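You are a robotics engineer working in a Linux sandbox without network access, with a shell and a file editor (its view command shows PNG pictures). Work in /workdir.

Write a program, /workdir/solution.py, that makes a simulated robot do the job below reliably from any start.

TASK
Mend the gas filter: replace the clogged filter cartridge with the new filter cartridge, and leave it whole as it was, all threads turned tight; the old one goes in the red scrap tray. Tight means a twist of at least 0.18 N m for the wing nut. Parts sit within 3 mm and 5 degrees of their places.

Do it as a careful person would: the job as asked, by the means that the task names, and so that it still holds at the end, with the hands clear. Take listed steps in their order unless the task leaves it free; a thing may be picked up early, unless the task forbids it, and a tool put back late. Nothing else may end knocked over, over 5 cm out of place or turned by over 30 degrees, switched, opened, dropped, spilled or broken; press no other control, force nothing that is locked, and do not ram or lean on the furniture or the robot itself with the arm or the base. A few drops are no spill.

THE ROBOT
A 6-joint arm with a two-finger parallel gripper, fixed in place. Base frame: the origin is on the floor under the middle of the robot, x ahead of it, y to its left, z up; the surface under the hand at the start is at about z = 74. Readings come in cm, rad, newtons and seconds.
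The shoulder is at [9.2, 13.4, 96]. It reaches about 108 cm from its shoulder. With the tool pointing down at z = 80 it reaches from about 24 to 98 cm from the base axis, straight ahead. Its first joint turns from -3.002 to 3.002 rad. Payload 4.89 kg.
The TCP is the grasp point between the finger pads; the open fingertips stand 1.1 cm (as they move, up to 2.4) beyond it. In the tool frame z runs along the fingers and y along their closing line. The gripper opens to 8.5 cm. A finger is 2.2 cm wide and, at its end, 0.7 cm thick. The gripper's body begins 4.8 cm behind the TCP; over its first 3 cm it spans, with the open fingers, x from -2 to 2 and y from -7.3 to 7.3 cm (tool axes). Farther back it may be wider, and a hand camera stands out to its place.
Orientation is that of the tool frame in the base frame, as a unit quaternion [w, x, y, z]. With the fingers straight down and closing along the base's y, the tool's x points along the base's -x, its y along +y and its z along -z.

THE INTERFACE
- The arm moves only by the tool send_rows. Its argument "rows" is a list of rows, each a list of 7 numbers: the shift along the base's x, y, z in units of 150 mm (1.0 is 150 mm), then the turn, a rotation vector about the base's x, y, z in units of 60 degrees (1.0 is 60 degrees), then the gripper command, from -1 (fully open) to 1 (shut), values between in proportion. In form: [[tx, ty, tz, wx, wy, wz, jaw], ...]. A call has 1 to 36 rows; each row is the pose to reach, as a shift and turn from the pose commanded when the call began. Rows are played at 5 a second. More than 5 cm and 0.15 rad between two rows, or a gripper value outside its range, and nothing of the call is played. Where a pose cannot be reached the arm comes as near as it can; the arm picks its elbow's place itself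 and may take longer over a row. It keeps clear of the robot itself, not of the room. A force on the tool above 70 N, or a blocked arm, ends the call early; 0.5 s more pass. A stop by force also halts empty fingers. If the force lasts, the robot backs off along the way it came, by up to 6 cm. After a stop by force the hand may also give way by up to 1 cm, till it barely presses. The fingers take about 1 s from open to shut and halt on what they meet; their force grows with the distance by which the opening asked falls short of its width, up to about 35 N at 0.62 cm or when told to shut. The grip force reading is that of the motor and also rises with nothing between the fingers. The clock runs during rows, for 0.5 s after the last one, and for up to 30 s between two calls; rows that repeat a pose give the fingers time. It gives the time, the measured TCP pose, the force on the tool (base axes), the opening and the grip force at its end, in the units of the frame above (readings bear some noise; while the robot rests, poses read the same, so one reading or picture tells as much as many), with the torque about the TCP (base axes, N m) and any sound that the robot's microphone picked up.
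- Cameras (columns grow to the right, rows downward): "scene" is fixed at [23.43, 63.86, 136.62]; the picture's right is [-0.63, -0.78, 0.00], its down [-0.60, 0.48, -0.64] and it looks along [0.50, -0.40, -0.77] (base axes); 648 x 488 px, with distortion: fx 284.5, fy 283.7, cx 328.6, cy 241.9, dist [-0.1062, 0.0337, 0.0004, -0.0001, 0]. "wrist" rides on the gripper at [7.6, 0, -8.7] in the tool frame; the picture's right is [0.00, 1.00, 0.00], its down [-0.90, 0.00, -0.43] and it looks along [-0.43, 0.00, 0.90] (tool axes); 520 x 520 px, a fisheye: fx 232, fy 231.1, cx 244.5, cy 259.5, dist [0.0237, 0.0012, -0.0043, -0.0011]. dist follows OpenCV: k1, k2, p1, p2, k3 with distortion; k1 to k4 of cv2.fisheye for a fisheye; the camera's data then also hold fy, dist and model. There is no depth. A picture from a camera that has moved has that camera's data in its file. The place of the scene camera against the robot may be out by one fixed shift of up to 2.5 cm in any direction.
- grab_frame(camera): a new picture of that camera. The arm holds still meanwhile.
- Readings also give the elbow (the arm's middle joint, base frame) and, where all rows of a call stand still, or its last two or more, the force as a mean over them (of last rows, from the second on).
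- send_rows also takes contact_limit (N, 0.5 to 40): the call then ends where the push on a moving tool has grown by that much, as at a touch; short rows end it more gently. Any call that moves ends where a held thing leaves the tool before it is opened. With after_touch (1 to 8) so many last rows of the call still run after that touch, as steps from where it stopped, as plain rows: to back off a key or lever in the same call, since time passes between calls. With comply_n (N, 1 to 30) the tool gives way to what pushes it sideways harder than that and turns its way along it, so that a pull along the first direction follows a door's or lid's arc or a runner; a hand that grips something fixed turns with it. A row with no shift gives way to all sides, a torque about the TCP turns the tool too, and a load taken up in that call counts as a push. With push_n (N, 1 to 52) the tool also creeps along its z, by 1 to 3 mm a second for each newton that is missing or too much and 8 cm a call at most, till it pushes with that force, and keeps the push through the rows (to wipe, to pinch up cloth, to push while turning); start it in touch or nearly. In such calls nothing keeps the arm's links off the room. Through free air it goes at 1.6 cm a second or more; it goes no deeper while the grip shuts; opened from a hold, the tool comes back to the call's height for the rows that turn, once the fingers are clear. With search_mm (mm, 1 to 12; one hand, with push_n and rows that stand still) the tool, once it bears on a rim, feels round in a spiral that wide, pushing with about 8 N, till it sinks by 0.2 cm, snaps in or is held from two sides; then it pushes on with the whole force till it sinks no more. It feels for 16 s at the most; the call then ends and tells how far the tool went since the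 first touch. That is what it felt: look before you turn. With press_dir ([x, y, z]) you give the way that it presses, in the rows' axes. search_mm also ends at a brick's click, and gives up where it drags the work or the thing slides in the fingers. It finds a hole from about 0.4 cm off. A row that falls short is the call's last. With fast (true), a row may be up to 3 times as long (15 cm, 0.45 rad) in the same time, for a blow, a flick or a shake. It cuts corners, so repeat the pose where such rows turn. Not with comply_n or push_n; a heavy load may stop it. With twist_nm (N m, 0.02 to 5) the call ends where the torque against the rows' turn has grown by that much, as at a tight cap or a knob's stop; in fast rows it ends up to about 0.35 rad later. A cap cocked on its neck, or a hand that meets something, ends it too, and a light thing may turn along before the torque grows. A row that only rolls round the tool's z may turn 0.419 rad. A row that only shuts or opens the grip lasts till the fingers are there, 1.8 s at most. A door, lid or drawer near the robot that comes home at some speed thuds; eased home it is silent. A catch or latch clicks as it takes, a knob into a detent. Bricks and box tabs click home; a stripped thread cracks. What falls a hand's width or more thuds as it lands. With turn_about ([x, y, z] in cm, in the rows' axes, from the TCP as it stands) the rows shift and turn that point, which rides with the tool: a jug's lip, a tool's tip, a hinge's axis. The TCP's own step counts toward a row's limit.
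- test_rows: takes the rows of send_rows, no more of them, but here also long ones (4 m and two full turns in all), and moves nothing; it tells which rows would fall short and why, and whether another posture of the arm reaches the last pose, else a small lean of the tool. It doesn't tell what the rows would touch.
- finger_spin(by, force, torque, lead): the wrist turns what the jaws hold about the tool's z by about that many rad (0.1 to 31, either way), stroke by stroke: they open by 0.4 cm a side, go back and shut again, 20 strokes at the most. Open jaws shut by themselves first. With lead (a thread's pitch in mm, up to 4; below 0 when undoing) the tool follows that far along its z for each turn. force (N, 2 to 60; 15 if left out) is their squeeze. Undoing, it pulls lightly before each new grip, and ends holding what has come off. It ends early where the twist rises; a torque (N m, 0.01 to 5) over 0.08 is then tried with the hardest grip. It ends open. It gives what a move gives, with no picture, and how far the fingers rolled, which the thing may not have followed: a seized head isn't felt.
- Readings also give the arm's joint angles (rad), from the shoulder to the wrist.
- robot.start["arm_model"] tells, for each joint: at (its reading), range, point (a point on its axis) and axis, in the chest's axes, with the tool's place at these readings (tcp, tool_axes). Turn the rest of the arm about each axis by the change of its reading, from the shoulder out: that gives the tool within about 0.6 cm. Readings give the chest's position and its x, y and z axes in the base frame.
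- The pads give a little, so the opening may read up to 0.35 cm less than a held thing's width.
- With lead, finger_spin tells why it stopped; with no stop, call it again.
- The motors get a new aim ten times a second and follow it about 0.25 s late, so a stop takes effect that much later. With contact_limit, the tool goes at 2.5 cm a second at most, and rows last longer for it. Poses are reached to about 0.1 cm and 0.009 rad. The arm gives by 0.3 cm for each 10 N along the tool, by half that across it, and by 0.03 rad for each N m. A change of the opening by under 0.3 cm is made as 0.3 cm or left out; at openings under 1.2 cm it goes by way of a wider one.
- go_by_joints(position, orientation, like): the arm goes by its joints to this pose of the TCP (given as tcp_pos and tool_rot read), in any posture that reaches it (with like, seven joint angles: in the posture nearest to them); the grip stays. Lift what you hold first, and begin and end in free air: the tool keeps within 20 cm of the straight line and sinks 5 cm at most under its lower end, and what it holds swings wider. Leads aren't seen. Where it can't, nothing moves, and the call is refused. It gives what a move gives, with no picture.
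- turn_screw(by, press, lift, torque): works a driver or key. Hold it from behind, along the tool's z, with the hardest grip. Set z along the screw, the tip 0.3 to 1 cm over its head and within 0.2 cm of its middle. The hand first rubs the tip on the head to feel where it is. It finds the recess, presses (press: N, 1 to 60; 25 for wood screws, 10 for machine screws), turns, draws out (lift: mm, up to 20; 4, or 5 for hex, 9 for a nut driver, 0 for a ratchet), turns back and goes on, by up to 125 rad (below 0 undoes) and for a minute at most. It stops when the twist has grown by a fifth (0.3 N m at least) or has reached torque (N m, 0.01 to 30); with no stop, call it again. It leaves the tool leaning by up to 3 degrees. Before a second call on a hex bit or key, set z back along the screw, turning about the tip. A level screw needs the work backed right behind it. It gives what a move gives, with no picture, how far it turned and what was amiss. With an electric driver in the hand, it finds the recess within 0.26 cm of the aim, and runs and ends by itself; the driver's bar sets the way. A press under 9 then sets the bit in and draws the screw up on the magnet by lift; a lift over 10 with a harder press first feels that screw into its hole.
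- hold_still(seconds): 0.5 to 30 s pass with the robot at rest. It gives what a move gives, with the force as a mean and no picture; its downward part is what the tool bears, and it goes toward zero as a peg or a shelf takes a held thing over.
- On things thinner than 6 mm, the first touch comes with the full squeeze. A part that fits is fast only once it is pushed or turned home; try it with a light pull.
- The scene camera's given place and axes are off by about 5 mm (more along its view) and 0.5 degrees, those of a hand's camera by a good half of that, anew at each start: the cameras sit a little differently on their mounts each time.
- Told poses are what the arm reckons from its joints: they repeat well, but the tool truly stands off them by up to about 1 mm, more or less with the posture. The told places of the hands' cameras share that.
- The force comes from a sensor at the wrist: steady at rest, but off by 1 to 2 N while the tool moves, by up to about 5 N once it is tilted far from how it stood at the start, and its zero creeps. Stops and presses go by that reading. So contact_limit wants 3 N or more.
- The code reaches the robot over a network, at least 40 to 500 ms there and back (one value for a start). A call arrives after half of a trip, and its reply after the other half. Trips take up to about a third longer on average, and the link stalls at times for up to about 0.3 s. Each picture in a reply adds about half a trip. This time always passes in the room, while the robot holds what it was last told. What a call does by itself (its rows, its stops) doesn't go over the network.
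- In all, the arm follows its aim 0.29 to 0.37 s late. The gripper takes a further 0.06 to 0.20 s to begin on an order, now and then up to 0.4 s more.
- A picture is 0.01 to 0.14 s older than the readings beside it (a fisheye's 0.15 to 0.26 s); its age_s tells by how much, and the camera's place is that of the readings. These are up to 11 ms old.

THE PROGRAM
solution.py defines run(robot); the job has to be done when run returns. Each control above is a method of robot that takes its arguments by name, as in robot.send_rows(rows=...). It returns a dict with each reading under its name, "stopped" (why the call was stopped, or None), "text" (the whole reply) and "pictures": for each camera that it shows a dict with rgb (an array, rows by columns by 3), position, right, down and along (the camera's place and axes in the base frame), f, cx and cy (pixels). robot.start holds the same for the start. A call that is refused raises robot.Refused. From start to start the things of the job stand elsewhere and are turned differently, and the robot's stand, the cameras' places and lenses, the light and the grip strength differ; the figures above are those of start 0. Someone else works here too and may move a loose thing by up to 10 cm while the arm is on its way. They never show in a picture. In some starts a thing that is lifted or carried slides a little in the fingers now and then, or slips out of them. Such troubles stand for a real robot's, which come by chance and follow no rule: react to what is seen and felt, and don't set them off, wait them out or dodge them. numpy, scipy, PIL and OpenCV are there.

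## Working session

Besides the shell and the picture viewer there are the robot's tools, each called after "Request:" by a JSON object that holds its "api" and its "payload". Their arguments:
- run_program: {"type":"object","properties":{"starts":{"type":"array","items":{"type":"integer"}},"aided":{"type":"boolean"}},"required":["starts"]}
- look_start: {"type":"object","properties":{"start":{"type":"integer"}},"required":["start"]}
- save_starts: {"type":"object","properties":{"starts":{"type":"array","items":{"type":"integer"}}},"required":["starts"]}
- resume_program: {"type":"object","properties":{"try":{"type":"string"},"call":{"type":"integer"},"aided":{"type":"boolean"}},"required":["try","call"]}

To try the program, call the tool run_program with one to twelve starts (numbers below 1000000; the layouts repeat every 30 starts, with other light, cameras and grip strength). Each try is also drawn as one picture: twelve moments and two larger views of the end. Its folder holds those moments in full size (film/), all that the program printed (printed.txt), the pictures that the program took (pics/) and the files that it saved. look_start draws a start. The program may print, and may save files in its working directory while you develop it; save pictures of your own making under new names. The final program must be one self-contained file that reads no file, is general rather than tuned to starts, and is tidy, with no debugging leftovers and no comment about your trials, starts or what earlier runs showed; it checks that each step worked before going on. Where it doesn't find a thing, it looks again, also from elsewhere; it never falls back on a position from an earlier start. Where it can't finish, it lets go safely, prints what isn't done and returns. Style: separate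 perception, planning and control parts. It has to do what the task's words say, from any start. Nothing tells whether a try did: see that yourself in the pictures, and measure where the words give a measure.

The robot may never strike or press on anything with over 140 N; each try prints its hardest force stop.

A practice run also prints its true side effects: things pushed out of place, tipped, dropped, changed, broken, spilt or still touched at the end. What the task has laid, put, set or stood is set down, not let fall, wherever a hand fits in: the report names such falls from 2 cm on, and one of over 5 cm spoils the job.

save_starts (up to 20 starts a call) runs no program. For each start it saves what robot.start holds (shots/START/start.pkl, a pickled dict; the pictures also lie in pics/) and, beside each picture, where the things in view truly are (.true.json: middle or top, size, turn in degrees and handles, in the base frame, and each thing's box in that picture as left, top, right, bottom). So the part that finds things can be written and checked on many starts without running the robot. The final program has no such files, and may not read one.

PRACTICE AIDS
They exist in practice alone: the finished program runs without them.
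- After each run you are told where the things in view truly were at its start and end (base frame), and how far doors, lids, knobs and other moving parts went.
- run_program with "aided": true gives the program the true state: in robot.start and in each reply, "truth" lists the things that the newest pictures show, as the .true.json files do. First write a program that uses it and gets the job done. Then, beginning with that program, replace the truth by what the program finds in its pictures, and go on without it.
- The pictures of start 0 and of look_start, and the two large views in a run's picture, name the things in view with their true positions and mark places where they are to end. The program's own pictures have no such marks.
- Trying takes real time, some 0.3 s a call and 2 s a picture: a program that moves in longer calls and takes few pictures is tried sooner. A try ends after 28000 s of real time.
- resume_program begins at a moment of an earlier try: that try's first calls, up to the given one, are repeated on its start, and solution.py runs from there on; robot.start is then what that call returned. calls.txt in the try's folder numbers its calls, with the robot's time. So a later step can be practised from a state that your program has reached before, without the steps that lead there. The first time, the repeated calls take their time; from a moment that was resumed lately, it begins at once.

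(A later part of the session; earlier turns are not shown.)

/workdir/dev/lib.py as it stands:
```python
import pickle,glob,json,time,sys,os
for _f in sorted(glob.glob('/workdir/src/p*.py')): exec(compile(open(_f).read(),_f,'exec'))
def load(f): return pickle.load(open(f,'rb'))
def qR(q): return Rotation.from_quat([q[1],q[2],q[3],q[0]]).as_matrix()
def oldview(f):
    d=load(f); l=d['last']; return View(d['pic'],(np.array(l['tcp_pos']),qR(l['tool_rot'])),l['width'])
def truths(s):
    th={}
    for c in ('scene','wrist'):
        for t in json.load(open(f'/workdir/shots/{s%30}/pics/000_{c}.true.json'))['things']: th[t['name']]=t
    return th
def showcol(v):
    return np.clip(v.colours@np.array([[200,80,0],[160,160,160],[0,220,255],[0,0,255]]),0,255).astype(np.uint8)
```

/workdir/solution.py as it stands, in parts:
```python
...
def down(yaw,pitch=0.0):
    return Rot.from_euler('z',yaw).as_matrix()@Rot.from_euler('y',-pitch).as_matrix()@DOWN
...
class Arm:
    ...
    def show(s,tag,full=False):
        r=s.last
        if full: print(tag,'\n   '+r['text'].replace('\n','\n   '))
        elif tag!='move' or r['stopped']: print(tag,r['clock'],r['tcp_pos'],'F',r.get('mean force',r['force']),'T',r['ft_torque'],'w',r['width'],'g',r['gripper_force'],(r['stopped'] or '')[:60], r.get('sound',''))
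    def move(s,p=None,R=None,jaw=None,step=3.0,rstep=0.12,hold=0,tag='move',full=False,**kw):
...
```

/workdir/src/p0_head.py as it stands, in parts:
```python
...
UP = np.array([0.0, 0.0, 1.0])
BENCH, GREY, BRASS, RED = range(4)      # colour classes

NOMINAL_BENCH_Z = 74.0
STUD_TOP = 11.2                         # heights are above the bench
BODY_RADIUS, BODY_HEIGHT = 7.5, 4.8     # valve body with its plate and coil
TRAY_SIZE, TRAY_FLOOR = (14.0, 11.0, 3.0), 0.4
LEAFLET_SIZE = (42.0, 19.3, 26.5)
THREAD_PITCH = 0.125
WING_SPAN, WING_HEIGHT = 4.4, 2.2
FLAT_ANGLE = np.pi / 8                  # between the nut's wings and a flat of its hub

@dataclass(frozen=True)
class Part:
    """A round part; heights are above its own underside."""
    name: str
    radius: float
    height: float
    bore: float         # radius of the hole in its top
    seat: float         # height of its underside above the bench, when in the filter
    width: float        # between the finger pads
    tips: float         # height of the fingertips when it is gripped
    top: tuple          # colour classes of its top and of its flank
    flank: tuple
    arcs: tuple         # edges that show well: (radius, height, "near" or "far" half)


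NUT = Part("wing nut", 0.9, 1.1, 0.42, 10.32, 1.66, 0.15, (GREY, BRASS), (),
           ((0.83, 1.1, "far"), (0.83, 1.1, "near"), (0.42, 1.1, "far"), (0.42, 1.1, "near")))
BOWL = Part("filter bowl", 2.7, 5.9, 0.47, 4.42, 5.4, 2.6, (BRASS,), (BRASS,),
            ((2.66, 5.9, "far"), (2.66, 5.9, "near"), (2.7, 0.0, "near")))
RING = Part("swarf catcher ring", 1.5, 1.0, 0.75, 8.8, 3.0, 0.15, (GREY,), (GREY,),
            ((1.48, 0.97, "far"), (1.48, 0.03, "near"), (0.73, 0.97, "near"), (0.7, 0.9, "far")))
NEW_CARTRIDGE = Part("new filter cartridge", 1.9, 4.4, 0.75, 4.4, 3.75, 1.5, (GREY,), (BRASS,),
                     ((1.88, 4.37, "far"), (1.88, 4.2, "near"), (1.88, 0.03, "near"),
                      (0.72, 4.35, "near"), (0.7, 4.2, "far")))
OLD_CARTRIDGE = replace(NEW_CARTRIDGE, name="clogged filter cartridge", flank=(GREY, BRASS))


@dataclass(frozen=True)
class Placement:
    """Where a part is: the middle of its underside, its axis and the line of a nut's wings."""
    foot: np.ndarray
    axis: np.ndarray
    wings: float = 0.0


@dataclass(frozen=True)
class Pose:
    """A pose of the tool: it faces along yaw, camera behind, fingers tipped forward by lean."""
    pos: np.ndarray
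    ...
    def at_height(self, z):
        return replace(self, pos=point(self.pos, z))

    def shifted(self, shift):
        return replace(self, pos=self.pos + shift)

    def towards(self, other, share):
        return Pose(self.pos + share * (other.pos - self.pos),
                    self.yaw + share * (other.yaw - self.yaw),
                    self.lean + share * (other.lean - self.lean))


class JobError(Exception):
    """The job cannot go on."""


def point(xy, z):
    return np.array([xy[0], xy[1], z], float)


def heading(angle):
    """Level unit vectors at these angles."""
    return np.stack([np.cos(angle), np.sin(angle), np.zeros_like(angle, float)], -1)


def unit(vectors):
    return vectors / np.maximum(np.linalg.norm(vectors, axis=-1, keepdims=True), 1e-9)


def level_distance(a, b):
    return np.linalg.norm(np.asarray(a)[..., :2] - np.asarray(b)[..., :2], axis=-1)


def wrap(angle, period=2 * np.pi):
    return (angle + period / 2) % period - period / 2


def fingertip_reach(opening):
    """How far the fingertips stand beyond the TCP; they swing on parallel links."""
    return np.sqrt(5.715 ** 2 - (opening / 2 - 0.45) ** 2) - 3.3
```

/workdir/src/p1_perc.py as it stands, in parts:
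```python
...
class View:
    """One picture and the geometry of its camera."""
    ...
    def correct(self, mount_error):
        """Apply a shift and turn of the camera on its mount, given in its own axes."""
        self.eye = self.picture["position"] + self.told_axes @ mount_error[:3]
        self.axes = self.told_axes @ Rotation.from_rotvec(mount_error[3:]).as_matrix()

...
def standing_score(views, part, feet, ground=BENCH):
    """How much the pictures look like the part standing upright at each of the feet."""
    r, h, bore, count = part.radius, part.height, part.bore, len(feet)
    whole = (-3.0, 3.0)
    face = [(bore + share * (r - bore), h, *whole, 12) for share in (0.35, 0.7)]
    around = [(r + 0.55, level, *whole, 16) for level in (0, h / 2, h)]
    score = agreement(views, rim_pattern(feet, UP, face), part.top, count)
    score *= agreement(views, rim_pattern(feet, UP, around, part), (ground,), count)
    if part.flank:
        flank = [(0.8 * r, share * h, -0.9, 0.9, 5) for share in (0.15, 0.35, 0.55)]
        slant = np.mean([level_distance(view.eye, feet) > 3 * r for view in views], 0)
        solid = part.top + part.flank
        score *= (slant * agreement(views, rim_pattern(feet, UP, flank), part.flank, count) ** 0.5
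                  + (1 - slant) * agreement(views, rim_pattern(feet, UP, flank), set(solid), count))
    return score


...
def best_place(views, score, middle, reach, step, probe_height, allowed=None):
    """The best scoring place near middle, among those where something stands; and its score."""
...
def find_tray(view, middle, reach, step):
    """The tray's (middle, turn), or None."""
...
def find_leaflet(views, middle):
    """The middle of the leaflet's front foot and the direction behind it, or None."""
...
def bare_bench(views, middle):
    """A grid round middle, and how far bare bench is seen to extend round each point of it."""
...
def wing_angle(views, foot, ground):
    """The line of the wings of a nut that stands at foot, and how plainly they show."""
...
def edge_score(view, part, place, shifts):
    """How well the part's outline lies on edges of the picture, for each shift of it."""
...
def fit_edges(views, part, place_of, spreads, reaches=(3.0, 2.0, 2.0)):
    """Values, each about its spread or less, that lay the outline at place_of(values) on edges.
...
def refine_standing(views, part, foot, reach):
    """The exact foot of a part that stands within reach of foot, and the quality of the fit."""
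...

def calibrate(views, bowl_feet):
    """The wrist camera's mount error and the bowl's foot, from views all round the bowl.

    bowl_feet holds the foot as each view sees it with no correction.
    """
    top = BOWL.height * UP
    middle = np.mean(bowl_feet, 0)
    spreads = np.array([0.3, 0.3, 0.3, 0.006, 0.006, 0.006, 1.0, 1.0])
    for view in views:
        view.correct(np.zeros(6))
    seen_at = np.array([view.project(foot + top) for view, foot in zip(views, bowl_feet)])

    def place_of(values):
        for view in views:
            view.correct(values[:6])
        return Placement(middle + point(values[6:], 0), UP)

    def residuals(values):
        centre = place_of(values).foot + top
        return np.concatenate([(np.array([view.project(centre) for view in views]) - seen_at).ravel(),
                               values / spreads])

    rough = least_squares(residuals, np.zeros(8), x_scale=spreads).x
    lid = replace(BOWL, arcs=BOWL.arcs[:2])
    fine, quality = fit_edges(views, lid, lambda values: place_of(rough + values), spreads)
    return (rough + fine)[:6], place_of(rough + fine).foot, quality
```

View /tmp/a.png

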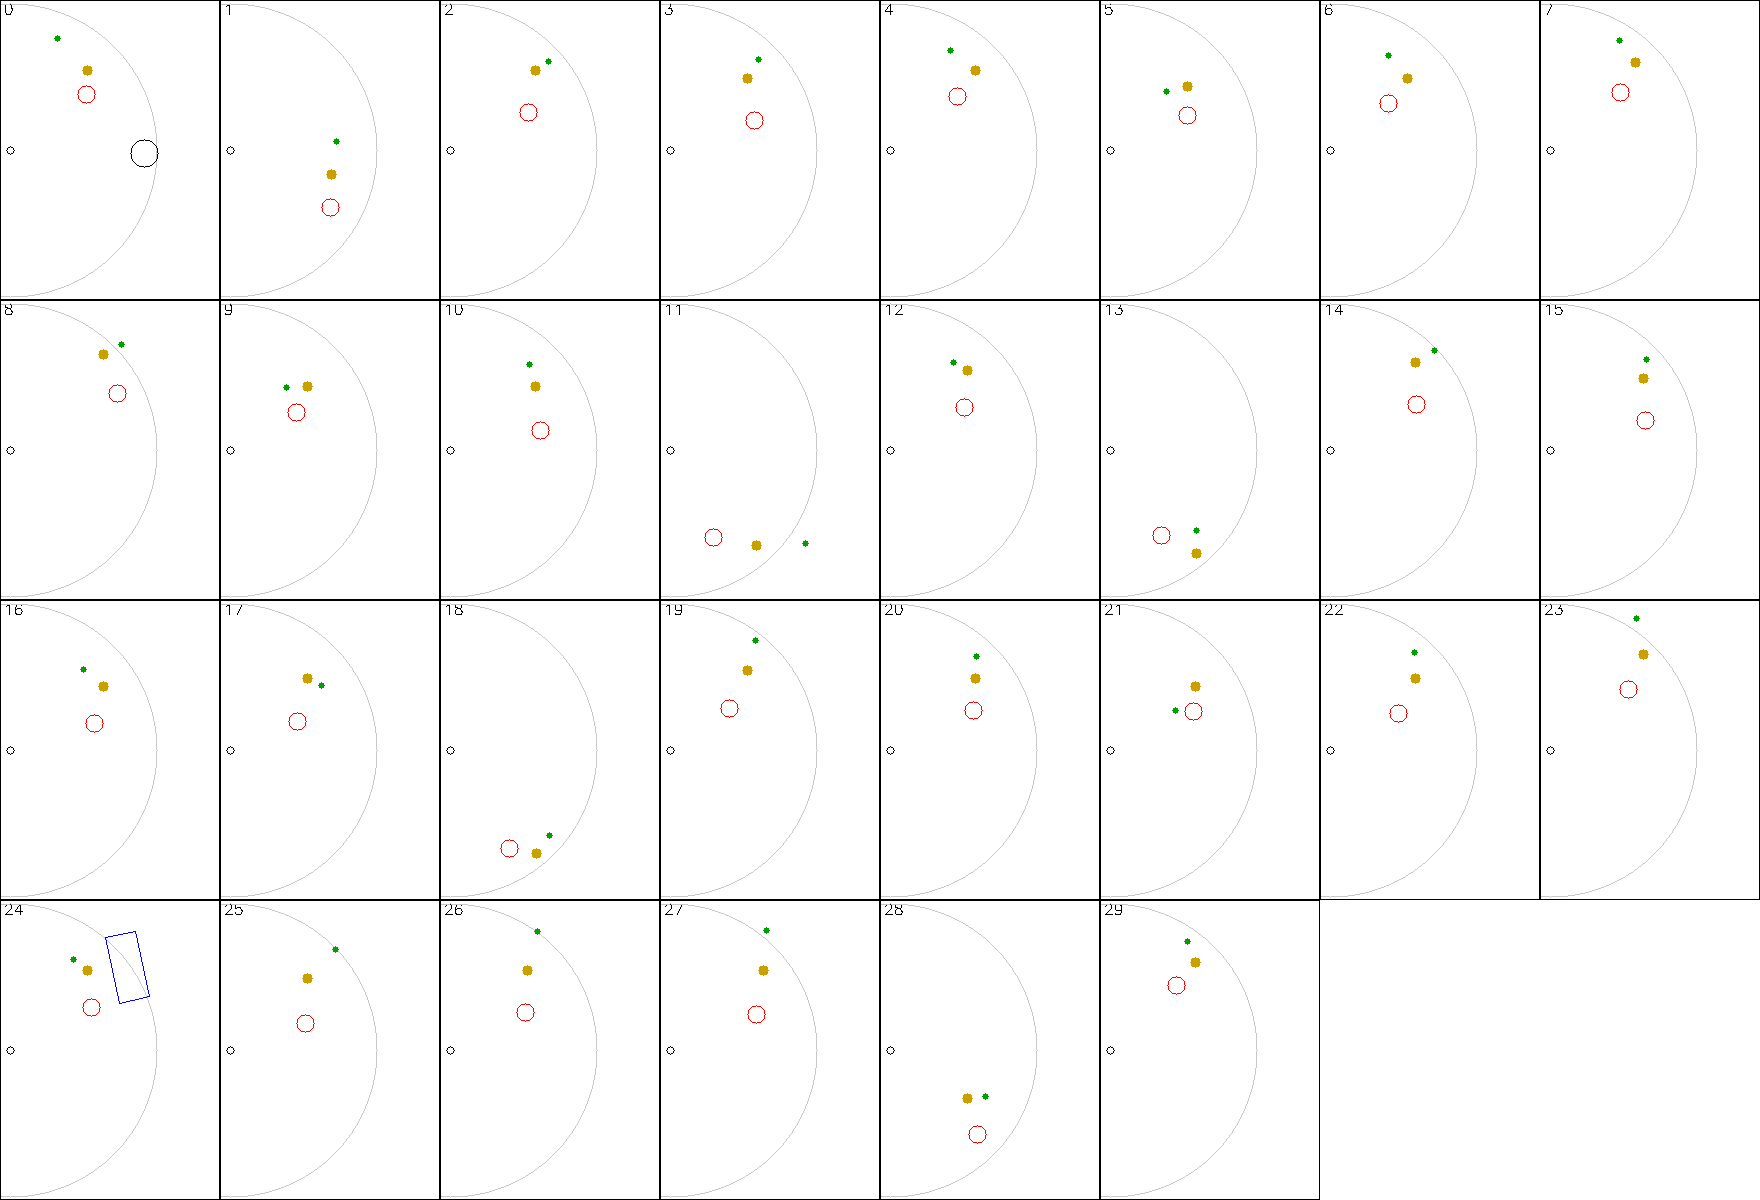

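```bash
cd /workdir; python - <<'E'
import re
s=open('src/p0_head.py').read()
s=s.replace('NOMINAL_BENCH_Z = 74.0','BENCH_Z = 74.0')
s=s.replace('NUT = Part("wing nut", 0.9, 1.1, 0.42, 10.32, 1.66, 0.15,','NUT = Part("wing nut", 0.9, 1.1, 0.42, 10.32, 1.66, 0.2,')
s=s.replace('''class JobError(Exception):
    """The job cannot go on."""
''','''@dataclass(frozen=True)
class Hold:
    """How a part sits between the finger pads."""
    part: Part
    foot: np.ndarray    # middle of its underside, in the tool frame
    lean: float         # lean of the tool at which the part is upright
    wings: float = 0.0  # line of a nut's wings against the tool's yaw

    @classmethod
    def between(cls, part, place, pose):
        """The hold that a tool at pose has on a part that stands upright at place."""
        return cls(part, (place.foot - pose.pos) @ pose.axes, pose.lean, wrap(place.wings - pose.yaw, np.pi))

    def placement(self, pose):
        axis = -replace(pose, lean=pose.lean - self.lean).axes[:, 2]
        return Placement(pose.pos + pose.axes @ self.foot, axis, pose.yaw + self.wings)

    def pose_for(self, foot, yaw):
        """The tool's pose that has the part upright at foot."""
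        pose = Pose(foot, yaw, self.lean)
        return pose.shifted(-pose.axes @ self.foot)

    def slid(self, slide):
        """The hold after a slide along the tool's x and z, and a tilt about the closing line."""
        def pivot(lean):
            return (self.part.height + self.part.tips) / 2 * Pose(UP, 0.0, lean).axes[2]

        lean = self.lean + slide[2]
        return replace(self, foot=self.foot + [slide[0], 0.0, slide[1]] + pivot(self.lean) - pivot(lean), lean=lean)


class JobError(Exception):
    """The job cannot go on."""


class PartLost(Exception):
    """The part is not, or no longer, properly in the fingers."""
''')
open('src/p0_head.py','w').write(s)
s=open('src/p1_perc.py').read()
s=s.replace('''def calibrate(views, bowl_feet):''','''def measure_slide(view, pose, hold):
    """How far the part has slid from hold (see Hold.slid), and the quality of the fit."""
    x, z = np.meshgrid(np.arange(-1.0, 1.01, 0.08), np.arange(-1.2, 2.01, 0.1))
    slides = np.stack([x.ravel(), z.ravel()], 1)
    shifts = slides @ pose.axes[:, [0, 2]].T
    tilts = np.arange(-0.3, 0.31, 0.1)
    scores = np.array([edge_score(view, hold.part, hold.slid([0, 0, tilt]).placement(pose), shifts)
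                       for tilt in tilts])
    scores -= 0.03 * np.linalg.norm(slides, axis=1) + 0.15 * np.abs(tilts)[:, None]
    tilt, slide = np.unravel_index(scores.argmax(), scores.shape)
    rough = np.append(slides[slide], tilts[tilt])
    fine, quality = fit_edges([view], hold.part, lambda v: hold.slid(rough + v).placement(pose),
                              np.array([0.3, 0.3, 0.08]))
    return rough + fine, quality


def calibrate(views, bowl_feet):''')
open('src/p1_perc.py','w').write(s)
E
cat > src/p2_plan.py <<'E'
# ======================================================================================
# Planning
# ======================================================================================

FULL_OPENING = 8.5
OVERLOOK_Z = BENCH_Z + 33.0     # the hand clears everything on the bench at this height
HOVER_HEIGHT = 7.3              # whatever moves sideways stays this far above the bench
MAX_STRETCH = 0.985
ROLL_LIMIT = 2.95


class ArmShape:
    """The arm's geometry, as far as reach and clearance need it."""

    def __init__(self, start):
        model, chest = start["arm_model"], np.array(start["chest axes"])
        points = start["chest position"] + np.array(model["point"] + [model["tcp"]]) @ chest
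        axes = np.array(model["axis"]) @ chest

        def gap(joint, other):
            return np.linalg.norm(np.cross(points[other] - points[joint], axes[joint]))

        self.base = point(points[0], points[1, 2])
        self.side = (points[6] - points[0]) @ axes[1]
        self.links = gap(1, 3) + gap(3, 4)
        self.wrist_link = abs((points[6] - points[5]) @ axes[5])
        self.tool_length = gap(5, 7)

    def bearing(self, place):
        return float(np.arctan2(place[1] - self.base[1], place[0] - self.base[0]))

    def posture(self, pose):
        """How far the arm is stretched (1 is straight), its last joint, and its wrist's joints."""
        along = pose.axes[:, 2]
        wrist = pose.pos - self.tool_length * along
        swing = self.bearing(wrist) - np.arcsin(min(1.0, self.side / level_distance(wrist, self.base)))
        across = heading(swing + np.pi / 2)
        knuckle = wrist - self.wrist_link * unit(np.cross(along, across))
        forearm_end = knuckle - self.side * across
        stretch = np.linalg.norm(forearm_end - self.base) / self.links
        return stretch, swing - pose.yaw, np.array([wrist, knuckle, forearm_end])

    def reaches(self, pose):
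        stretch, roll, _ = self.posture(pose)
        return 0.25 < stretch < MAX_STRETCH and abs(roll) < ROLL_LIMIT + 0.01 - 0.3 * abs(pose.lean)

    def room_to_turn(self, pose, way):
        """How far the tool can still turn this way (1 or -1) about the vertical."""
        return ROLL_LIMIT + way * self.posture(pose)[1]

    def hull(self, pose, opening):
        """Middles and radii of balls that cover the fingers, gripper, camera and wrist."""
        half, tip = opening / 2, fingertip_reach(opening)
        pair = [(0, half + 0.5, tip - 1.1, 1.2), (0, half + 1.5, tip - 3.6, 1.7), (0, 5.2, -6.3, 2.4)]
        balls = np.array(pair + [(x, -y, z, r) for x, y, z, r in pair]
                         + [(0, 0, -9, 4.2), (0, 0, -14, 4.5), (0, 0, -19, 5.0), (8.3, 0, -10, 3.2)])
        middles = np.concatenate([pose.pos + balls[:, :3] @ pose.axes.T, self.posture(pose)[2]])
        return middles, np.append(balls[:, 3], [6.0, 6.0, 6.5])


def outside(*gaps):
    """Distance from a solid, given the distances from its bounds that are square to each other."""
    gaps = np.stack(gaps)
    return np.linalg.norm(np.maximum(gaps, 0), axis=0) + np.minimum(gaps.max(0), 0)


class Scene:
    """What is known of the things on the bench, and the plans that follow from it."""

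    def __init__(self, shape):
        self.shape = shape
        self.filter = None      # the foot of the filter's axis
        self.tray = None        # (middle, turn)
        self.leaflet = None     # (middle of its front foot, direction behind it)
        self.bare = None        # (grid, extent of bare bench round each point)
        self.stack = [OLD_CARTRIDGE, RING, BOWL, NUT]
        self.loose = {}         # part: placement on the bench or in the tray

    def seat(self, part):
        return self.filter + part.seat * UP

    # ---- Clearance -------------------------------------------------------------------

    def distance(self, points, ignore=()):
        """From each point to the nearest thing; ignore may hold parts, "filter" and "tray"."""
        height = points[..., 2] - BENCH_Z
        gaps = [np.full(height.shape, 99.0)]
        if self.filter is not None and "filter" not in ignore:
            top = NUT.seat + WING_HEIGHT if NUT in self.stack else STUD_TOP
            off_axis = level_distance(points, self.filter)
            gaps += [outside(off_axis - BODY_RADIUS, height - BODY_HEIGHT),
                     outside(off_axis - BOWL.radius, height - top)]
        if self.tray is not None and "tray" not in ignore:
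            middle, angle = self.tray
            gaps.append(outside(np.abs((points - middle) @ heading(angle)) - TRAY_SIZE[0] / 2,
                                np.abs((points - middle) @ heading(angle + np.pi / 2)) - TRAY_SIZE[1] / 2,
                                height - TRAY_SIZE[2]))
        if self.leaflet is not None:
            (foot, behind), (width, depth, tall) = self.leaflet, LEAFLET_SIZE
            off_ridge = np.abs((points - foot) @ heading(behind) - depth / 2)
            face = ((off_ridge - depth / 2) * tall + height * depth / 2) / np.hypot(tall, depth / 2)
            ends = np.abs((points - foot) @ heading(behind + np.pi / 2)) - width / 2
            gaps.append(outside(np.maximum(face, height - tall) - 1.0, ends - 2.0))
        for part, place in self.loose.items():
            if part not in ignore:
                radius, top = (WING_SPAN / 2, WING_HEIGHT) if part is NUT else (part.radius, part.height)
                gaps.append(outside(level_distance(points, place.foot) - radius,
                                    points[..., 2] - place.foot[2] - top))
        return np.min(gaps, 0)

    def clearance(self, poses, opening, hold=None, ignore=()):
        """The least gap round the hand and what it holds at these poses; -inf if out of reach."""
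        if not all(self.shape.reaches(pose) for pose in poses):
            return -np.inf
        middles, radii = map(np.array, zip(*(self.shape.hull(pose, opening) for pose in poses)))
        gap = (self.distance(middles, ignore) - radii).min()
        if hold is not None:
            rim = hold.part.radius * heading(np.linspace(0, 2 * np.pi, 8, endpoint=False))
            feet = np.array([hold.placement(pose).foot for pose in poses])
            gap = min(gap, self.distance(feet[:, None] + rim, ignore).min())
        return float(gap)

    # ---- Routes ----------------------------------------------------------------------

    def route(self, start, goal, opening, hold=None):
        """Corners of a clear way from start to goal: straight, or up, over and down."""
        def way_gap(corners):
            return self.clearance([pose for a, b in zip(corners, corners[1:])
                                   for pose in a.steps_to(b, 2.0, 0.2)], opening, hold)

        wanted = min(2.0, *(self.clearance([end], opening, hold) - 0.3 for end in (start, goal)))
        wanted = max(wanted, 0.3)
        ways = [[start, goal]]
        for z in np.arange(max(start.pos[2], goal.pos[2]), OVERLOOK_Z + 4, 3.0):
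            first, last = start.at_height(z), goal.at_height(z)
            middle = first.towards(last, 0.5)
            for inward in (0, 10, 20):
                bend = middle.shifted(-inward * heading(self.shape.bearing(middle.pos)))
                ways.append([start, first, bend, last, goal])
        gaps = []
        for way in ways:
            gaps.append(way_gap(way))
            if gaps[-1] >= wanted:
                break
        if max(gaps) < -0.5:
            raise JobError("there is no clear way for the hand")
        return ways[int(np.argmax(gaps))][1:]

    def overlook(self, place, side=0.0, turn=0.0):
        """A pose high above place, or as near to it as the arm reaches."""
        bearing = self.shape.bearing(place)
        pose = Pose(point(place, OVERLOOK_Z) + side * heading(bearing + np.pi / 2), bearing + turn)
        while self.shape.posture(pose)[0] > 0.93:
            pose = pose.shifted(-heading(bearing))
        return pose

    def filter_viewpoints(self, twist):
        """Clear poses that show the closed filter from all round and from above."""
        bearing, top = self.shape.bearing(self.filter), self.seat(NUT) + WING_HEIGHT * UP
        poses = []
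        for yaw in bearing + twist + np.array([2.0, 0.0, -2.0]):
            poses += [Pose(top + 6.5 * UP + 6.0 * heading(yaw), yaw), Pose(top + 3.0 * UP, yaw)]
        return [pose for pose in poses if self.clearance([pose], FULL_OPENING) > 1.0]

    # ---- Grips -----------------------------------------------------------------------

    def choose_grip(self, part, place):
        """The best pose in which to grip a part that stands at place."""
        bearing = self.shape.bearing(place.foot)
        if part is NUT:
            yaws = place.wings - FLAT_ANGLE + np.pi * np.arange(-2, 3)
        else:
            yaws = bearing + np.radians(np.arange(-165, 151, 15))
        best = (np.inf, None)
        for lean in np.radians([0, 8, -8, 16, -16] + [24, -24, 32, -32] * (part.tips > 1)):
            for yaw in sorted(yaws, key=lambda yaw: abs(yaw - bearing)):
                cost = 6.0 * abs(lean) + 0.5 * abs(yaw - bearing)
                if cost < best[0]:
                    pose = grip_pose(part, place.foot, yaw, lean)
                    rising = [pose.shifted(rise * UP) for rise in (0, 3, 6, 9, STUD_TOP + 2.5)]
                    gap = self.clearance(rising, approach_opening(part), ignore=(part,))
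                    cost += 1.5 * max(0.0, 2.5 - gap) ** 1.5
                    if cost < best[0] and gap > -1.5:
                        best = (cost, pose)
        if best[1] is None:
            raise JobError(f"the {part.name} cannot be reached")
        return best[1]

    def carrying_yaw(self, hold, feet, near, ignore=()):
        """The yaw nearest to near at which the hand has room with the part at all these feet."""
        def cost(yaw):
            poses = [hold.pose_for(foot, yaw) for foot in feet]
            gap = self.clearance(poses, approach_opening(hold.part), ignore=ignore)
            return abs(yaw - near) + max(0.0, 3.0 - gap)

        yaw = min(near + np.radians(np.arange(-180, 181, 15)), key=cost)
        if not np.isfinite(cost(yaw)):
            raise JobError(f"the place for the {hold.part.name} cannot be reached")
        return float(yaw)

    def nut_grip(self, foot, wings, way):
        """The pose on the flats of the nut's hub that leaves most room to turn it this way."""
        poses = [grip_pose(NUT, foot, wings + way * FLAT_ANGLE + k * np.pi) for k in range(-3, 4)]
        return max(filter(self.shape.reaches, poses), key=lambda pose: self.shape.room_to_turn(pose, way))

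    def parking_spot(self, avoid=()):
        """A bare, roomy place near the filter and in easy reach."""
        grid, bare = self.bare
        room = np.minimum(bare, self.distance(grid + 0.5 * UP) - 1.0)
        for foot in avoid:
            room = np.minimum(room, level_distance(grid, foot) - 2.0)
        radius = level_distance(grid, self.shape.base)
        cost = (level_distance(grid, self.filter) + 6.0 * np.maximum(0, 7.0 - room)
                + 1.5 * np.maximum(0, radius - 76) + 1.5 * np.maximum(0, 40 - radius))
        if self.leaflet is not None:
            foot, behind = self.leaflet
            cost += np.maximum(0, (grid - foot) @ heading(behind) + 14)
        best = np.unravel_index(cost.argmin(), cost.shape)
        if room[best] < 3.5:
            raise JobError("there is no free place on the bench")
        return grid[best]


def approach_opening(part):
    return min(FULL_OPENING, max(part.width + 2.6, WING_SPAN + 1.2))


def grip_pose(part, foot, yaw, lean=0.0):
    """The tool's pose that has its pads on a part standing at foot."""
    tips = (foot + (part.tips + 1.1 * abs(np.sin(lean))) * UP
            + (part.height - part.tips) / 2 * np.tan(lean) * heading(yaw))
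    pose = Pose(tips, float(yaw), float(lean))
    return pose.shifted(-fingertip_reach(part.width) * pose.axes[:, 2])


E
python - <<'E'
s=open('/workdir/src/p0_head.py').read()
s=s.replace('''                    self.lean + share * (other.lean - self.lean))
''','''                    self.lean + share * (other.lean - self.lean))

    def steps_to(self, other, step, turn_step):
        """Evenly spaced poses up to other, at most step and turn_step apart."""
        turn = np.hypot(other.yaw - self.yaw, other.lean - self.lean)
        count = int(np.ceil(max(np.linalg.norm(other.pos - self.pos) / step, turn / turn_step, 1e-3)))
        return [self.towards(other, k / count) for k in range(1, count + 1)]
''')
open('/workdir/src/p0_head.py','w').write(s)
E
cat > src/p3_ctrl.py <<'E'
# ======================================================================================
# Control
# ======================================================================================

ROW_SHIFT, ROW_TURN, ROWS_PER_CALL = 15.0, np.radians(60), 36
TOUCH = 4.0     # the push, in N, that counts as a contact


class Arm:
    """Moves the arm and fingers, and keeps track of the pose that was last commanded."""

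    def __init__(self, robot):
        self.robot = robot
        self.reading = robot.start
        self.opening = FULL_OPENING
        self.resync()

    # ---- Readings --------------------------------------------------------------------

    @property
    def tool_axes(self):
        return Rotation.from_quat(np.roll(self.reading["tool_rot"], -1)).as_matrix()

    @property
    def measured(self):
        axes, joints = self.tool_axes, self.reading["joint angles"]
        rough = joints[0] - joints[-1]
        yaw = rough + wrap(np.arctan2(-axes[0, 1], axes[1, 1]) - rough)
        return Pose(np.array(self.reading["tcp_pos"], float), float(yaw), float(np.arctan2(-axes[2, 0], -axes[2, 2])))

    @property
    def upward_force(self):
        return self.reading.get("mean force", self.reading["force"])[2]

    @property
    def twist(self):
        """Torque against tightening."""
        return self.reading["ft_torque"][2]

    def holds(self, part):
        return abs(self.reading["width"] - part.width) < 0.4 and self.reading["gripper_force"] > 6

    def resync(self):
        self.pose, self.axes = self.measured, self.tool_axes

    # ---- Moves; each gives why it was stopped, or None -------------------------------

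    def send(self, shifts, turns, **options):
        jaw = float(np.clip(1 - 2 * self.opening / FULL_OPENING, -1, 1))
        rows = [[*map(float, shift / ROW_SHIFT), *map(float, turn / ROW_TURN), jaw]
                for shift, turn in zip(shifts, turns)]
        self.reading = self.robot.send_rows(rows=rows, **options)
        return self.reading["stopped"]

    def play(self, poses, **options):
        while poses:
            count = next((k for k, pose in enumerate(poses) if k == ROWS_PER_CALL
                          or abs(pose.yaw - self.pose.yaw) > 2.9), len(poses))
            batch, poses = poses[:count], poses[count:]
            stopped = self.send([pose.pos - self.pose.pos for pose in batch],
                                [Rotation.from_matrix(pose.axes @ self.axes.T).as_rotvec() for pose in batch],
                                **options)
            if stopped:
                self.resync()
                return stopped
            self.pose, self.axes = batch[-1], batch[-1].axes
        return None

    def move(self, *corners, step=3.0, rest=0, **options):
        """Straight lines through the corners, step cm a row; then rest rows of standing still."""
        poses = [self.pose]
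        for corner in corners:
            poses += poses[-1].steps_to(corner, step, 0.125)
        return self.play(poses[1:] + poses[-1:] * rest, **options)

    def lower_to(self, pose, step=0.25):
        """Creep to pose, or until something is touched."""
        return self.move(pose, step=step, contact_limit=TOUCH)

    def roll(self, angle, rise=0.0, step=0.4, **options):
        """Turn about the vertical through the TCP."""
        count = int(np.ceil(max(abs(angle), 1e-3) / step))
        shares = np.arange(1, count + 1)[:, None] / count
        stopped = self.send(shares * rise * UP, shares * angle * UP, **options)
        if stopped:
            self.resync()
        else:
            self.pose = replace(self.pose.shifted(rise * UP), yaw=self.pose.yaw + angle)
            self.axes = Rotation.from_rotvec(angle * UP).as_matrix() @ self.axes
        return stopped

    def rest(self, rows=3):
        if self.send(np.zeros((rows, 3)), np.zeros((rows, 3))):
            self.resync()

    def set_opening(self, opening, rows=1):
        self.opening = opening
        self.rest(rows)

    def close_on(self, part):
        """Grip firmly; whether the part is then between the pads."""
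        self.set_opening(part.width - 1.0, rows=3)
        return self.holds(part)

    def feel_for_hole(self, push):
        """Spiral on a rim until the held part sinks onto the post."""
        self.send(np.zeros((2, 3)), np.zeros((2, 3)), push_n=push, search_mm=5, press_dir=[0.0, 0.0, -1.0])
        self.resync()

    def picture(self, camera):
        return self.robot.grab_frame(camera=camera)["pictures"][camera]


E
cat > src/p4_job.py <<'E'
# ======================================================================================
# The job
# ======================================================================================

ATTEMPTS = 5
POST_MARGIN = 1.5       # between a carried part and the top of the stud
FINAL_TWIST = 0.33


class Job:
    def __init__(self, robot):
        self.robot = robot
        self.arm = Arm(robot)
        self.scene = Scene(ArmShape(robot.start))
        self.mount_error = np.zeros(6)
        self.wings = 0.0            # line of the nut's wings as the filter was found
        self.hold = None            # how the carried part sits now
        self.first_hold = None      # how it sat when gripped, and what the camera made of that

    # ---- Looking and getting about ---------------------------------------------------

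    def look(self):
        view = View(self.arm.picture("wrist"), (self.arm.measured.pos, self.arm.tool_axes), self.arm.reading["width"])
        view.correct(self.mount_error)
        return view

    def travel(self, goal):
        """Go to a pose through free air, with or without a part."""
        arm = self.arm
        for _ in range(3):
            corners = self.scene.route(arm.pose, goal, arm.reading["width"], self.hold)
            stopped = arm.move(*corners, step=2.5 if self.hold else 3.5, rest=2)
            self.check_grip()
            if not stopped:
                return
            arm.move(arm.pose.shifted(3.0 * UP), step=1.0)
        raise JobError(f"the arm was stopped: {stopped}")

    def look_from(self, pose):
        self.travel(pose)
        return self.look()

    def rise(self):
        """Straight up, until the fingertips are above the loose things and the filter."""
        pose = self.arm.pose
        near_filter = self.scene.filter is not None and level_distance(pose.pos, self.scene.filter) < BODY_RADIUS
        z = BENCH_Z + (NUT.seat + WING_HEIGHT + 1.0 if near_filter else HOVER_HEIGHT) + 2.2
        self.arm.move(pose.at_height(max(z, pose.pos[2])), step=1.5, rest=2)

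    # ---- Survey ----------------------------------------------------------------------

    def spot_tray(self):
        """The rough place of the tray, which shows from afar and is close to the filter."""
        def views():
            yield View(self.robot.start["pictures"]["scene"])
            yield self.look()
            for yaw in (1.2, -1.2):
                yield self.look_from(replace(self.arm.pose, yaw=yaw, lean=0.3))
                yield View(self.arm.picture("scene"))

        for view in views():
            tray = find_tray(view, point([40, 0], BENCH_Z), 90, 1.0)
            if tray:
                return tray[0]
        raise JobError("the scrap tray was not found")

    def survey(self):
        """Find the filter, the tray, the leaflet, the new cartridge and the bare bench."""
        scene, views = self.scene, []
        self.arm.move(self.arm.pose.at_height(max(self.arm.pose.pos[2], OVERLOOK_Z)))
        tray = self.spot_tray()
        for side, turn in ((0, 0), (12, 1.0), (-12, -1.0)):
            views.append(self.look_from(scene.overlook(tray, side, turn)))
            foot, score = best_place(views, filter_score, tray, 45, 0.7, 8.0)
            if score > 0.45:
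                break
        if score < 0.3:
            raise JobError("the filter was not found")
        nearer = np.sign((tray - foot) @ heading(scene.shape.bearing(foot) + np.pi / 2))
        for side, turn in ((0, 0), (-12 * nearer, -0.7 * nearer)):
            views.append(self.look_from(scene.overlook(foot, side, turn)))
        scene.filter, _ = best_place(views[-2:], filter_score, foot, 4, 0.25, 8.0)
        scene.tray = find_tray(views[0], tray, 20, 0.5) or (tray, 0.0)
        scene.leaflet = find_leaflet(views, scene.filter)
        scene.bare = bare_bench(views, scene.filter)
        place = self.locate(NEW_CARTRIDGE, views, scene.filter, 45, exact=False)
        scene.loose[NEW_CARTRIDGE] = place or self.search_bench(NEW_CARTRIDGE, scene.filter, 45)

    def measure_filter(self):
        """Find the filter's axis, the nut's wings and the wrist camera's mount error."""
        scene, views, feet = self.scene, [], []
        lid = replace(BOWL, arcs=BOWL.arcs[:2])
        for twist in (0.0, -0.6):
            for pose in scene.filter_viewpoints(twist):
                view = self.look_from(pose)
                foot, quality = refine_standing([view], lid, scene.seat(BOWL), 1.2)
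                if quality > 0.6:
                    views.append(view)
                    feet.append(foot)
            if len(views) >= 4:
                self.mount_error, foot, quality = calibrate(views, feet)
                scene.filter = point(foot, BENCH_Z)
                self.wings, contrast = wing_angle(views, scene.seat(NUT), BRASS)
                if quality > 0.7 and contrast > 0.3:
                    return
        raise JobError("the filter could not be measured")

    # ---- Finding loose parts ---------------------------------------------------------

    def locate(self, part, views, middle, reach, exact=True):
        """Where the views show the part standing on the bench near middle, or None."""
        def free(feet):
            return self.scene.distance(feet + 0.5 * UP, ignore=(part, "filter", "tray")) > 0

        foot, score = best_place(views, lambda views, feet: standing_score(views, part, feet),
                                 point(middle, BENCH_Z), reach, min(0.4, part.radius / 5), part.height / 2,
                                 lambda feet: free(feet) & (level_distance(feet, self.scene.filter) > 4.5))
        if score < 0.4:
            return None
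        if exact:
            foot, quality = refine_standing(views, part, foot, 0.6)
            if quality < 0.4:
                return None
        return Placement(foot, UP, wing_angle(views, foot, BENCH)[0] if part is NUT else 0.0)

    def search_bench(self, part, middle, reach):
        """Look for a part from several places above middle."""
        self.arm.set_opening(FULL_OPENING)
        for side, turn, drop in ((0, 0, 12), (8, 1.2, 12), (-8, -1.2, 12), (0, 0, 0), (14, 0.8, 0), (-14, -0.8, 0)):
            pose = self.scene.overlook(middle, side, turn).shifted(-drop * UP)
            if self.scene.clearance([pose], FULL_OPENING) > 2.0:
                place = self.locate(part, [self.look_from(pose)], middle, reach, exact=False)
                if place:
                    return place
        raise JobError(f"the {part.name} was not found")

    # ---- Gripping --------------------------------------------------------------------

    def check_grip(self):
        if self.hold and not self.arm.holds(self.hold.part):
            raise PartLost

    def take_hold(self, part, foot):
        """Close on the part that stands at foot and note how it sits."""
        arm = self.arm
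        if not arm.close_on(part):
            raise PartLost
        view, pose = self.look(), arm.measured
        foot, _ = refine_standing([view], part, foot, 0.3)
        wings = pose.yaw
        if part is NUT:
            wings = wing_angle([view], foot, BRASS if part in self.scene.stack else BENCH)[0]
        self.hold = Hold.between(part, Placement(foot, UP, wings), pose)
        self.first_hold = self.hold, measure_slide(view, pose, self.hold)[0]

    def watch_hold(self):
        """Look how the carried part sits now."""
        self.check_grip()
        hold, bias = self.first_hold
        slide, quality = measure_slide(self.look(), self.arm.measured, hold)
        slide = slide - bias
        if quality > 0.4:
            self.hold = hold.slid(slide) if (np.abs(slide) > [0.1, 0.15, 0.06]).any() else hold

    def lift(self, height):
        """Raise the held part until its underside is this far above the bench."""
        for _ in range(3):
            missing = BENCH_Z + height - self.hold.placement(self.arm.pose).foot[2]
            if missing < 0.3:
                return
            stopped = self.arm.move(self.arm.pose.shifted(missing * UP), step=0.6, rest=2, contact_limit=15)
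            self.check_grip()
            if stopped:
                raise PartLost
            self.watch_hold()

    def release(self, part):
        """Open the fingers gently and draw them away upwards."""
        self.hold = None
        self.arm.set_opening(part.width + 0.6)
        self.arm.set_opening(approach_opening(part))
        self.rise()

    def pick_from_bench(self, part):
        arm, scene = self.arm, self.scene
        for _ in range(ATTEMPTS + 2):
            expected = scene.loose[part]
            pose = scene.choose_grip(part, expected)
            arm.set_opening(FULL_OPENING)
            view = self.look_from(pose.shifted((HOVER_HEIGHT - part.tips) * UP))
            place = self.locate(part, [view], expected.foot, 13)
            scene.loose[part] = place or self.search_bench(part, expected.foot, 25)
            if not place or level_distance(place.foot, expected.foot) > 1.5:
                continue
            if self.descend_round(part, place):
                self.take_hold(part, scene.loose[part].foot)
                del scene.loose[part]
                self.lift(HOVER_HEIGHT)
                return
            self.rise()
        raise JobError(f"the {part.name} could not be picked up")

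    def descend_round(self, part, place):
        """Bring the open fingers down round a part; whether it then stands between them."""
        arm = self.arm
        pose = self.scene.choose_grip(part, place)
        arm.opening = approach_opening(part)
        self.travel(pose.shifted((HOVER_HEIGHT - part.tips) * UP))
        if arm.move(pose, step=0.5, rest=2, contact_limit=TOUCH + 1):
            return False
        seen = self.locate(part, [self.look()], place.foot, 1.5)
        if seen is None or level_distance(seen.foot, place.foot) > 0.8:
            return False
        if part is NUT and abs(wrap(seen.wings - place.wings, np.pi)) > 0.3:
            self.scene.loose[part] = seen
            return False
        self.scene.loose[part] = seen
        arm.move(pose.shifted(seen.foot - place.foot), step=0.3)
        return True

    def pick_from_post(self, part):
        arm, scene = self.arm, self.scene
        pose = grip_pose(part, scene.seat(part), scene.shape.bearing(scene.filter))
        arm.opening = approach_opening(part)
        self.travel(pose.at_height(BENCH_Z + STUD_TOP + 3.5))
        if arm.move(pose, step=0.5, contact_limit=TOUCH + 1):
            raise PartLost
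        self.take_hold(part, scene.seat(part))
        scene.stack.remove(part)
        self.lift(STUD_TOP + POST_MARGIN)

    # ---- Putting down ----------------------------------------------------------------

    def carry_over(self, foot, height, yaw):
        """Carry the part until it hangs upright above foot, this far above the bench."""
        self.travel(self.hold.pose_for(point(foot, BENCH_Z + height), yaw))

    def lower_onto(self, foot, quick_until):
        """Lower the part onto foot until it touches; how far above foot it then is."""
        arm = self.arm
        pose = self.hold.pose_for(foot, arm.pose.yaw)
        stopped = None
        if arm.pose.pos[2] > pose.pos[2] + quick_until:
            stopped = arm.move(pose.shifted(quick_until * UP), step=0.5, contact_limit=TOUCH)
        if not stopped:
            arm.lower_to(pose.shifted(-0.8 * UP), step=0.2)
        self.check_grip()
        return self.hold.placement(arm.measured).foot[2] - foot[2]

    def park(self):
        """Stand the carried part on a free place of the bench."""
        scene, part, taken = self.scene, self.hold.part, []
        for _ in range(ATTEMPTS):
            spot = scene.parking_spot(taken)
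            yaw = scene.carrying_yaw(self.hold, [spot, spot + HOVER_HEIGHT * UP], self.arm.pose.yaw)
            self.carry_over(spot, HOVER_HEIGHT, yaw)
            self.watch_hold()
            if self.lower_onto(spot, 1.5) < 0.8:
                scene.loose[part] = Placement(spot, UP, self.hold.placement(self.arm.pose).wings)
                self.release(part)
                return
            taken.append(spot)
            self.lift(HOVER_HEIGHT)
        raise JobError(f"the {part.name} could not be set down")

    def put_in_tray(self):
        scene, part = self.scene, self.hold.part
        for _ in range(ATTEMPTS):
            floor = scene.tray[0] + TRAY_FLOOR * UP
            yaw = scene.carrying_yaw(self.hold, [floor, floor + HOVER_HEIGHT * UP], self.arm.pose.yaw, ("tray",))
            self.carry_over(floor, HOVER_HEIGHT, yaw)
            scene.tray = find_tray(self.look(), scene.tray[0], 24, 0.5) or scene.tray
            if level_distance(scene.tray[0], floor) > 2.0:
                continue
            self.watch_hold()
            if self.lower_onto(floor, 1.5) < 0.8:
                scene.loose[part] = Placement(floor, UP)
                self.release(part)
                return
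            self.lift(HOVER_HEIGHT)
        raise JobError(f"the {part.name} could not be set in the tray")

    def align_over_post(self, yaw):
        """Hang the part upright and centred above the stud."""
        for _ in range(3):
            hold = self.hold
            self.carry_over(self.scene.filter, STUD_TOP + POST_MARGIN, yaw)
            self.watch_hold()
            if np.linalg.norm(self.hold.foot - hold.foot) < 0.1:
                break
        self.carry_over(self.scene.filter, STUD_TOP + POST_MARGIN, yaw)

    def put_on_post(self):
        arm, scene, part = self.arm, self.scene, self.hold.part
        seat = scene.seat(part)
        feet = [seat, scene.filter + (STUD_TOP + POST_MARGIN) * UP]
        yaw = scene.carrying_yaw(self.hold, feet, scene.shape.bearing(seat), ("filter",))
        for _ in range(ATTEMPTS):
            self.align_over_post(yaw)
            short = self.lower_onto(seat, 99.0)
            for _ in range(2):
                if short > 0.35:
                    arm.feel_for_hole(10)
                    self.check_grip()
                    self.watch_hold()
                    short = self.hold.placement(arm.measured).foot[2] - seat[2]
            if short <= 0.35:
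                scene.stack.append(part)
                self.release(part)
                return
            self.lift(STUD_TOP + POST_MARGIN)
        raise JobError(f"the {part.name} does not go onto the post")

    # ---- The wing nut ----------------------------------------------------------------

    def regrip_nut(self, way):
        """Let go of the threaded nut and take it again with room to turn it this way."""
        arm = self.arm
        place = self.hold.placement(arm.pose)
        pose = self.scene.nut_grip(point(self.scene.filter, place.foot[2]), place.wings, way)
        self.hold = None
        arm.set_opening(approach_opening(NUT))
        arm.roll(pose.yaw - arm.pose.yaw)
        arm.move(pose, rest=2)
        unloaded = arm.upward_force
        if not arm.close_on(NUT):
            raise PartLost
        self.hold = Hold.between(NUT, replace(place, foot=point(self.scene.filter, place.foot[2])), pose)
        return unloaded

    def nut_is_threaded(self, unloaded):
        """Whether the held nut resists a light pull."""
        pose = self.arm.pose
        self.arm.move(pose.shifted(0.35 * UP), step=0.2, rest=3)
        self.check_grip()
        if unloaded - self.arm.upward_force < 2.5:
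            if not self.arm.move(pose.shifted(1.0 * UP), step=0.15, contact_limit=TOUCH):
                return False
        self.arm.move(pose, step=0.2)
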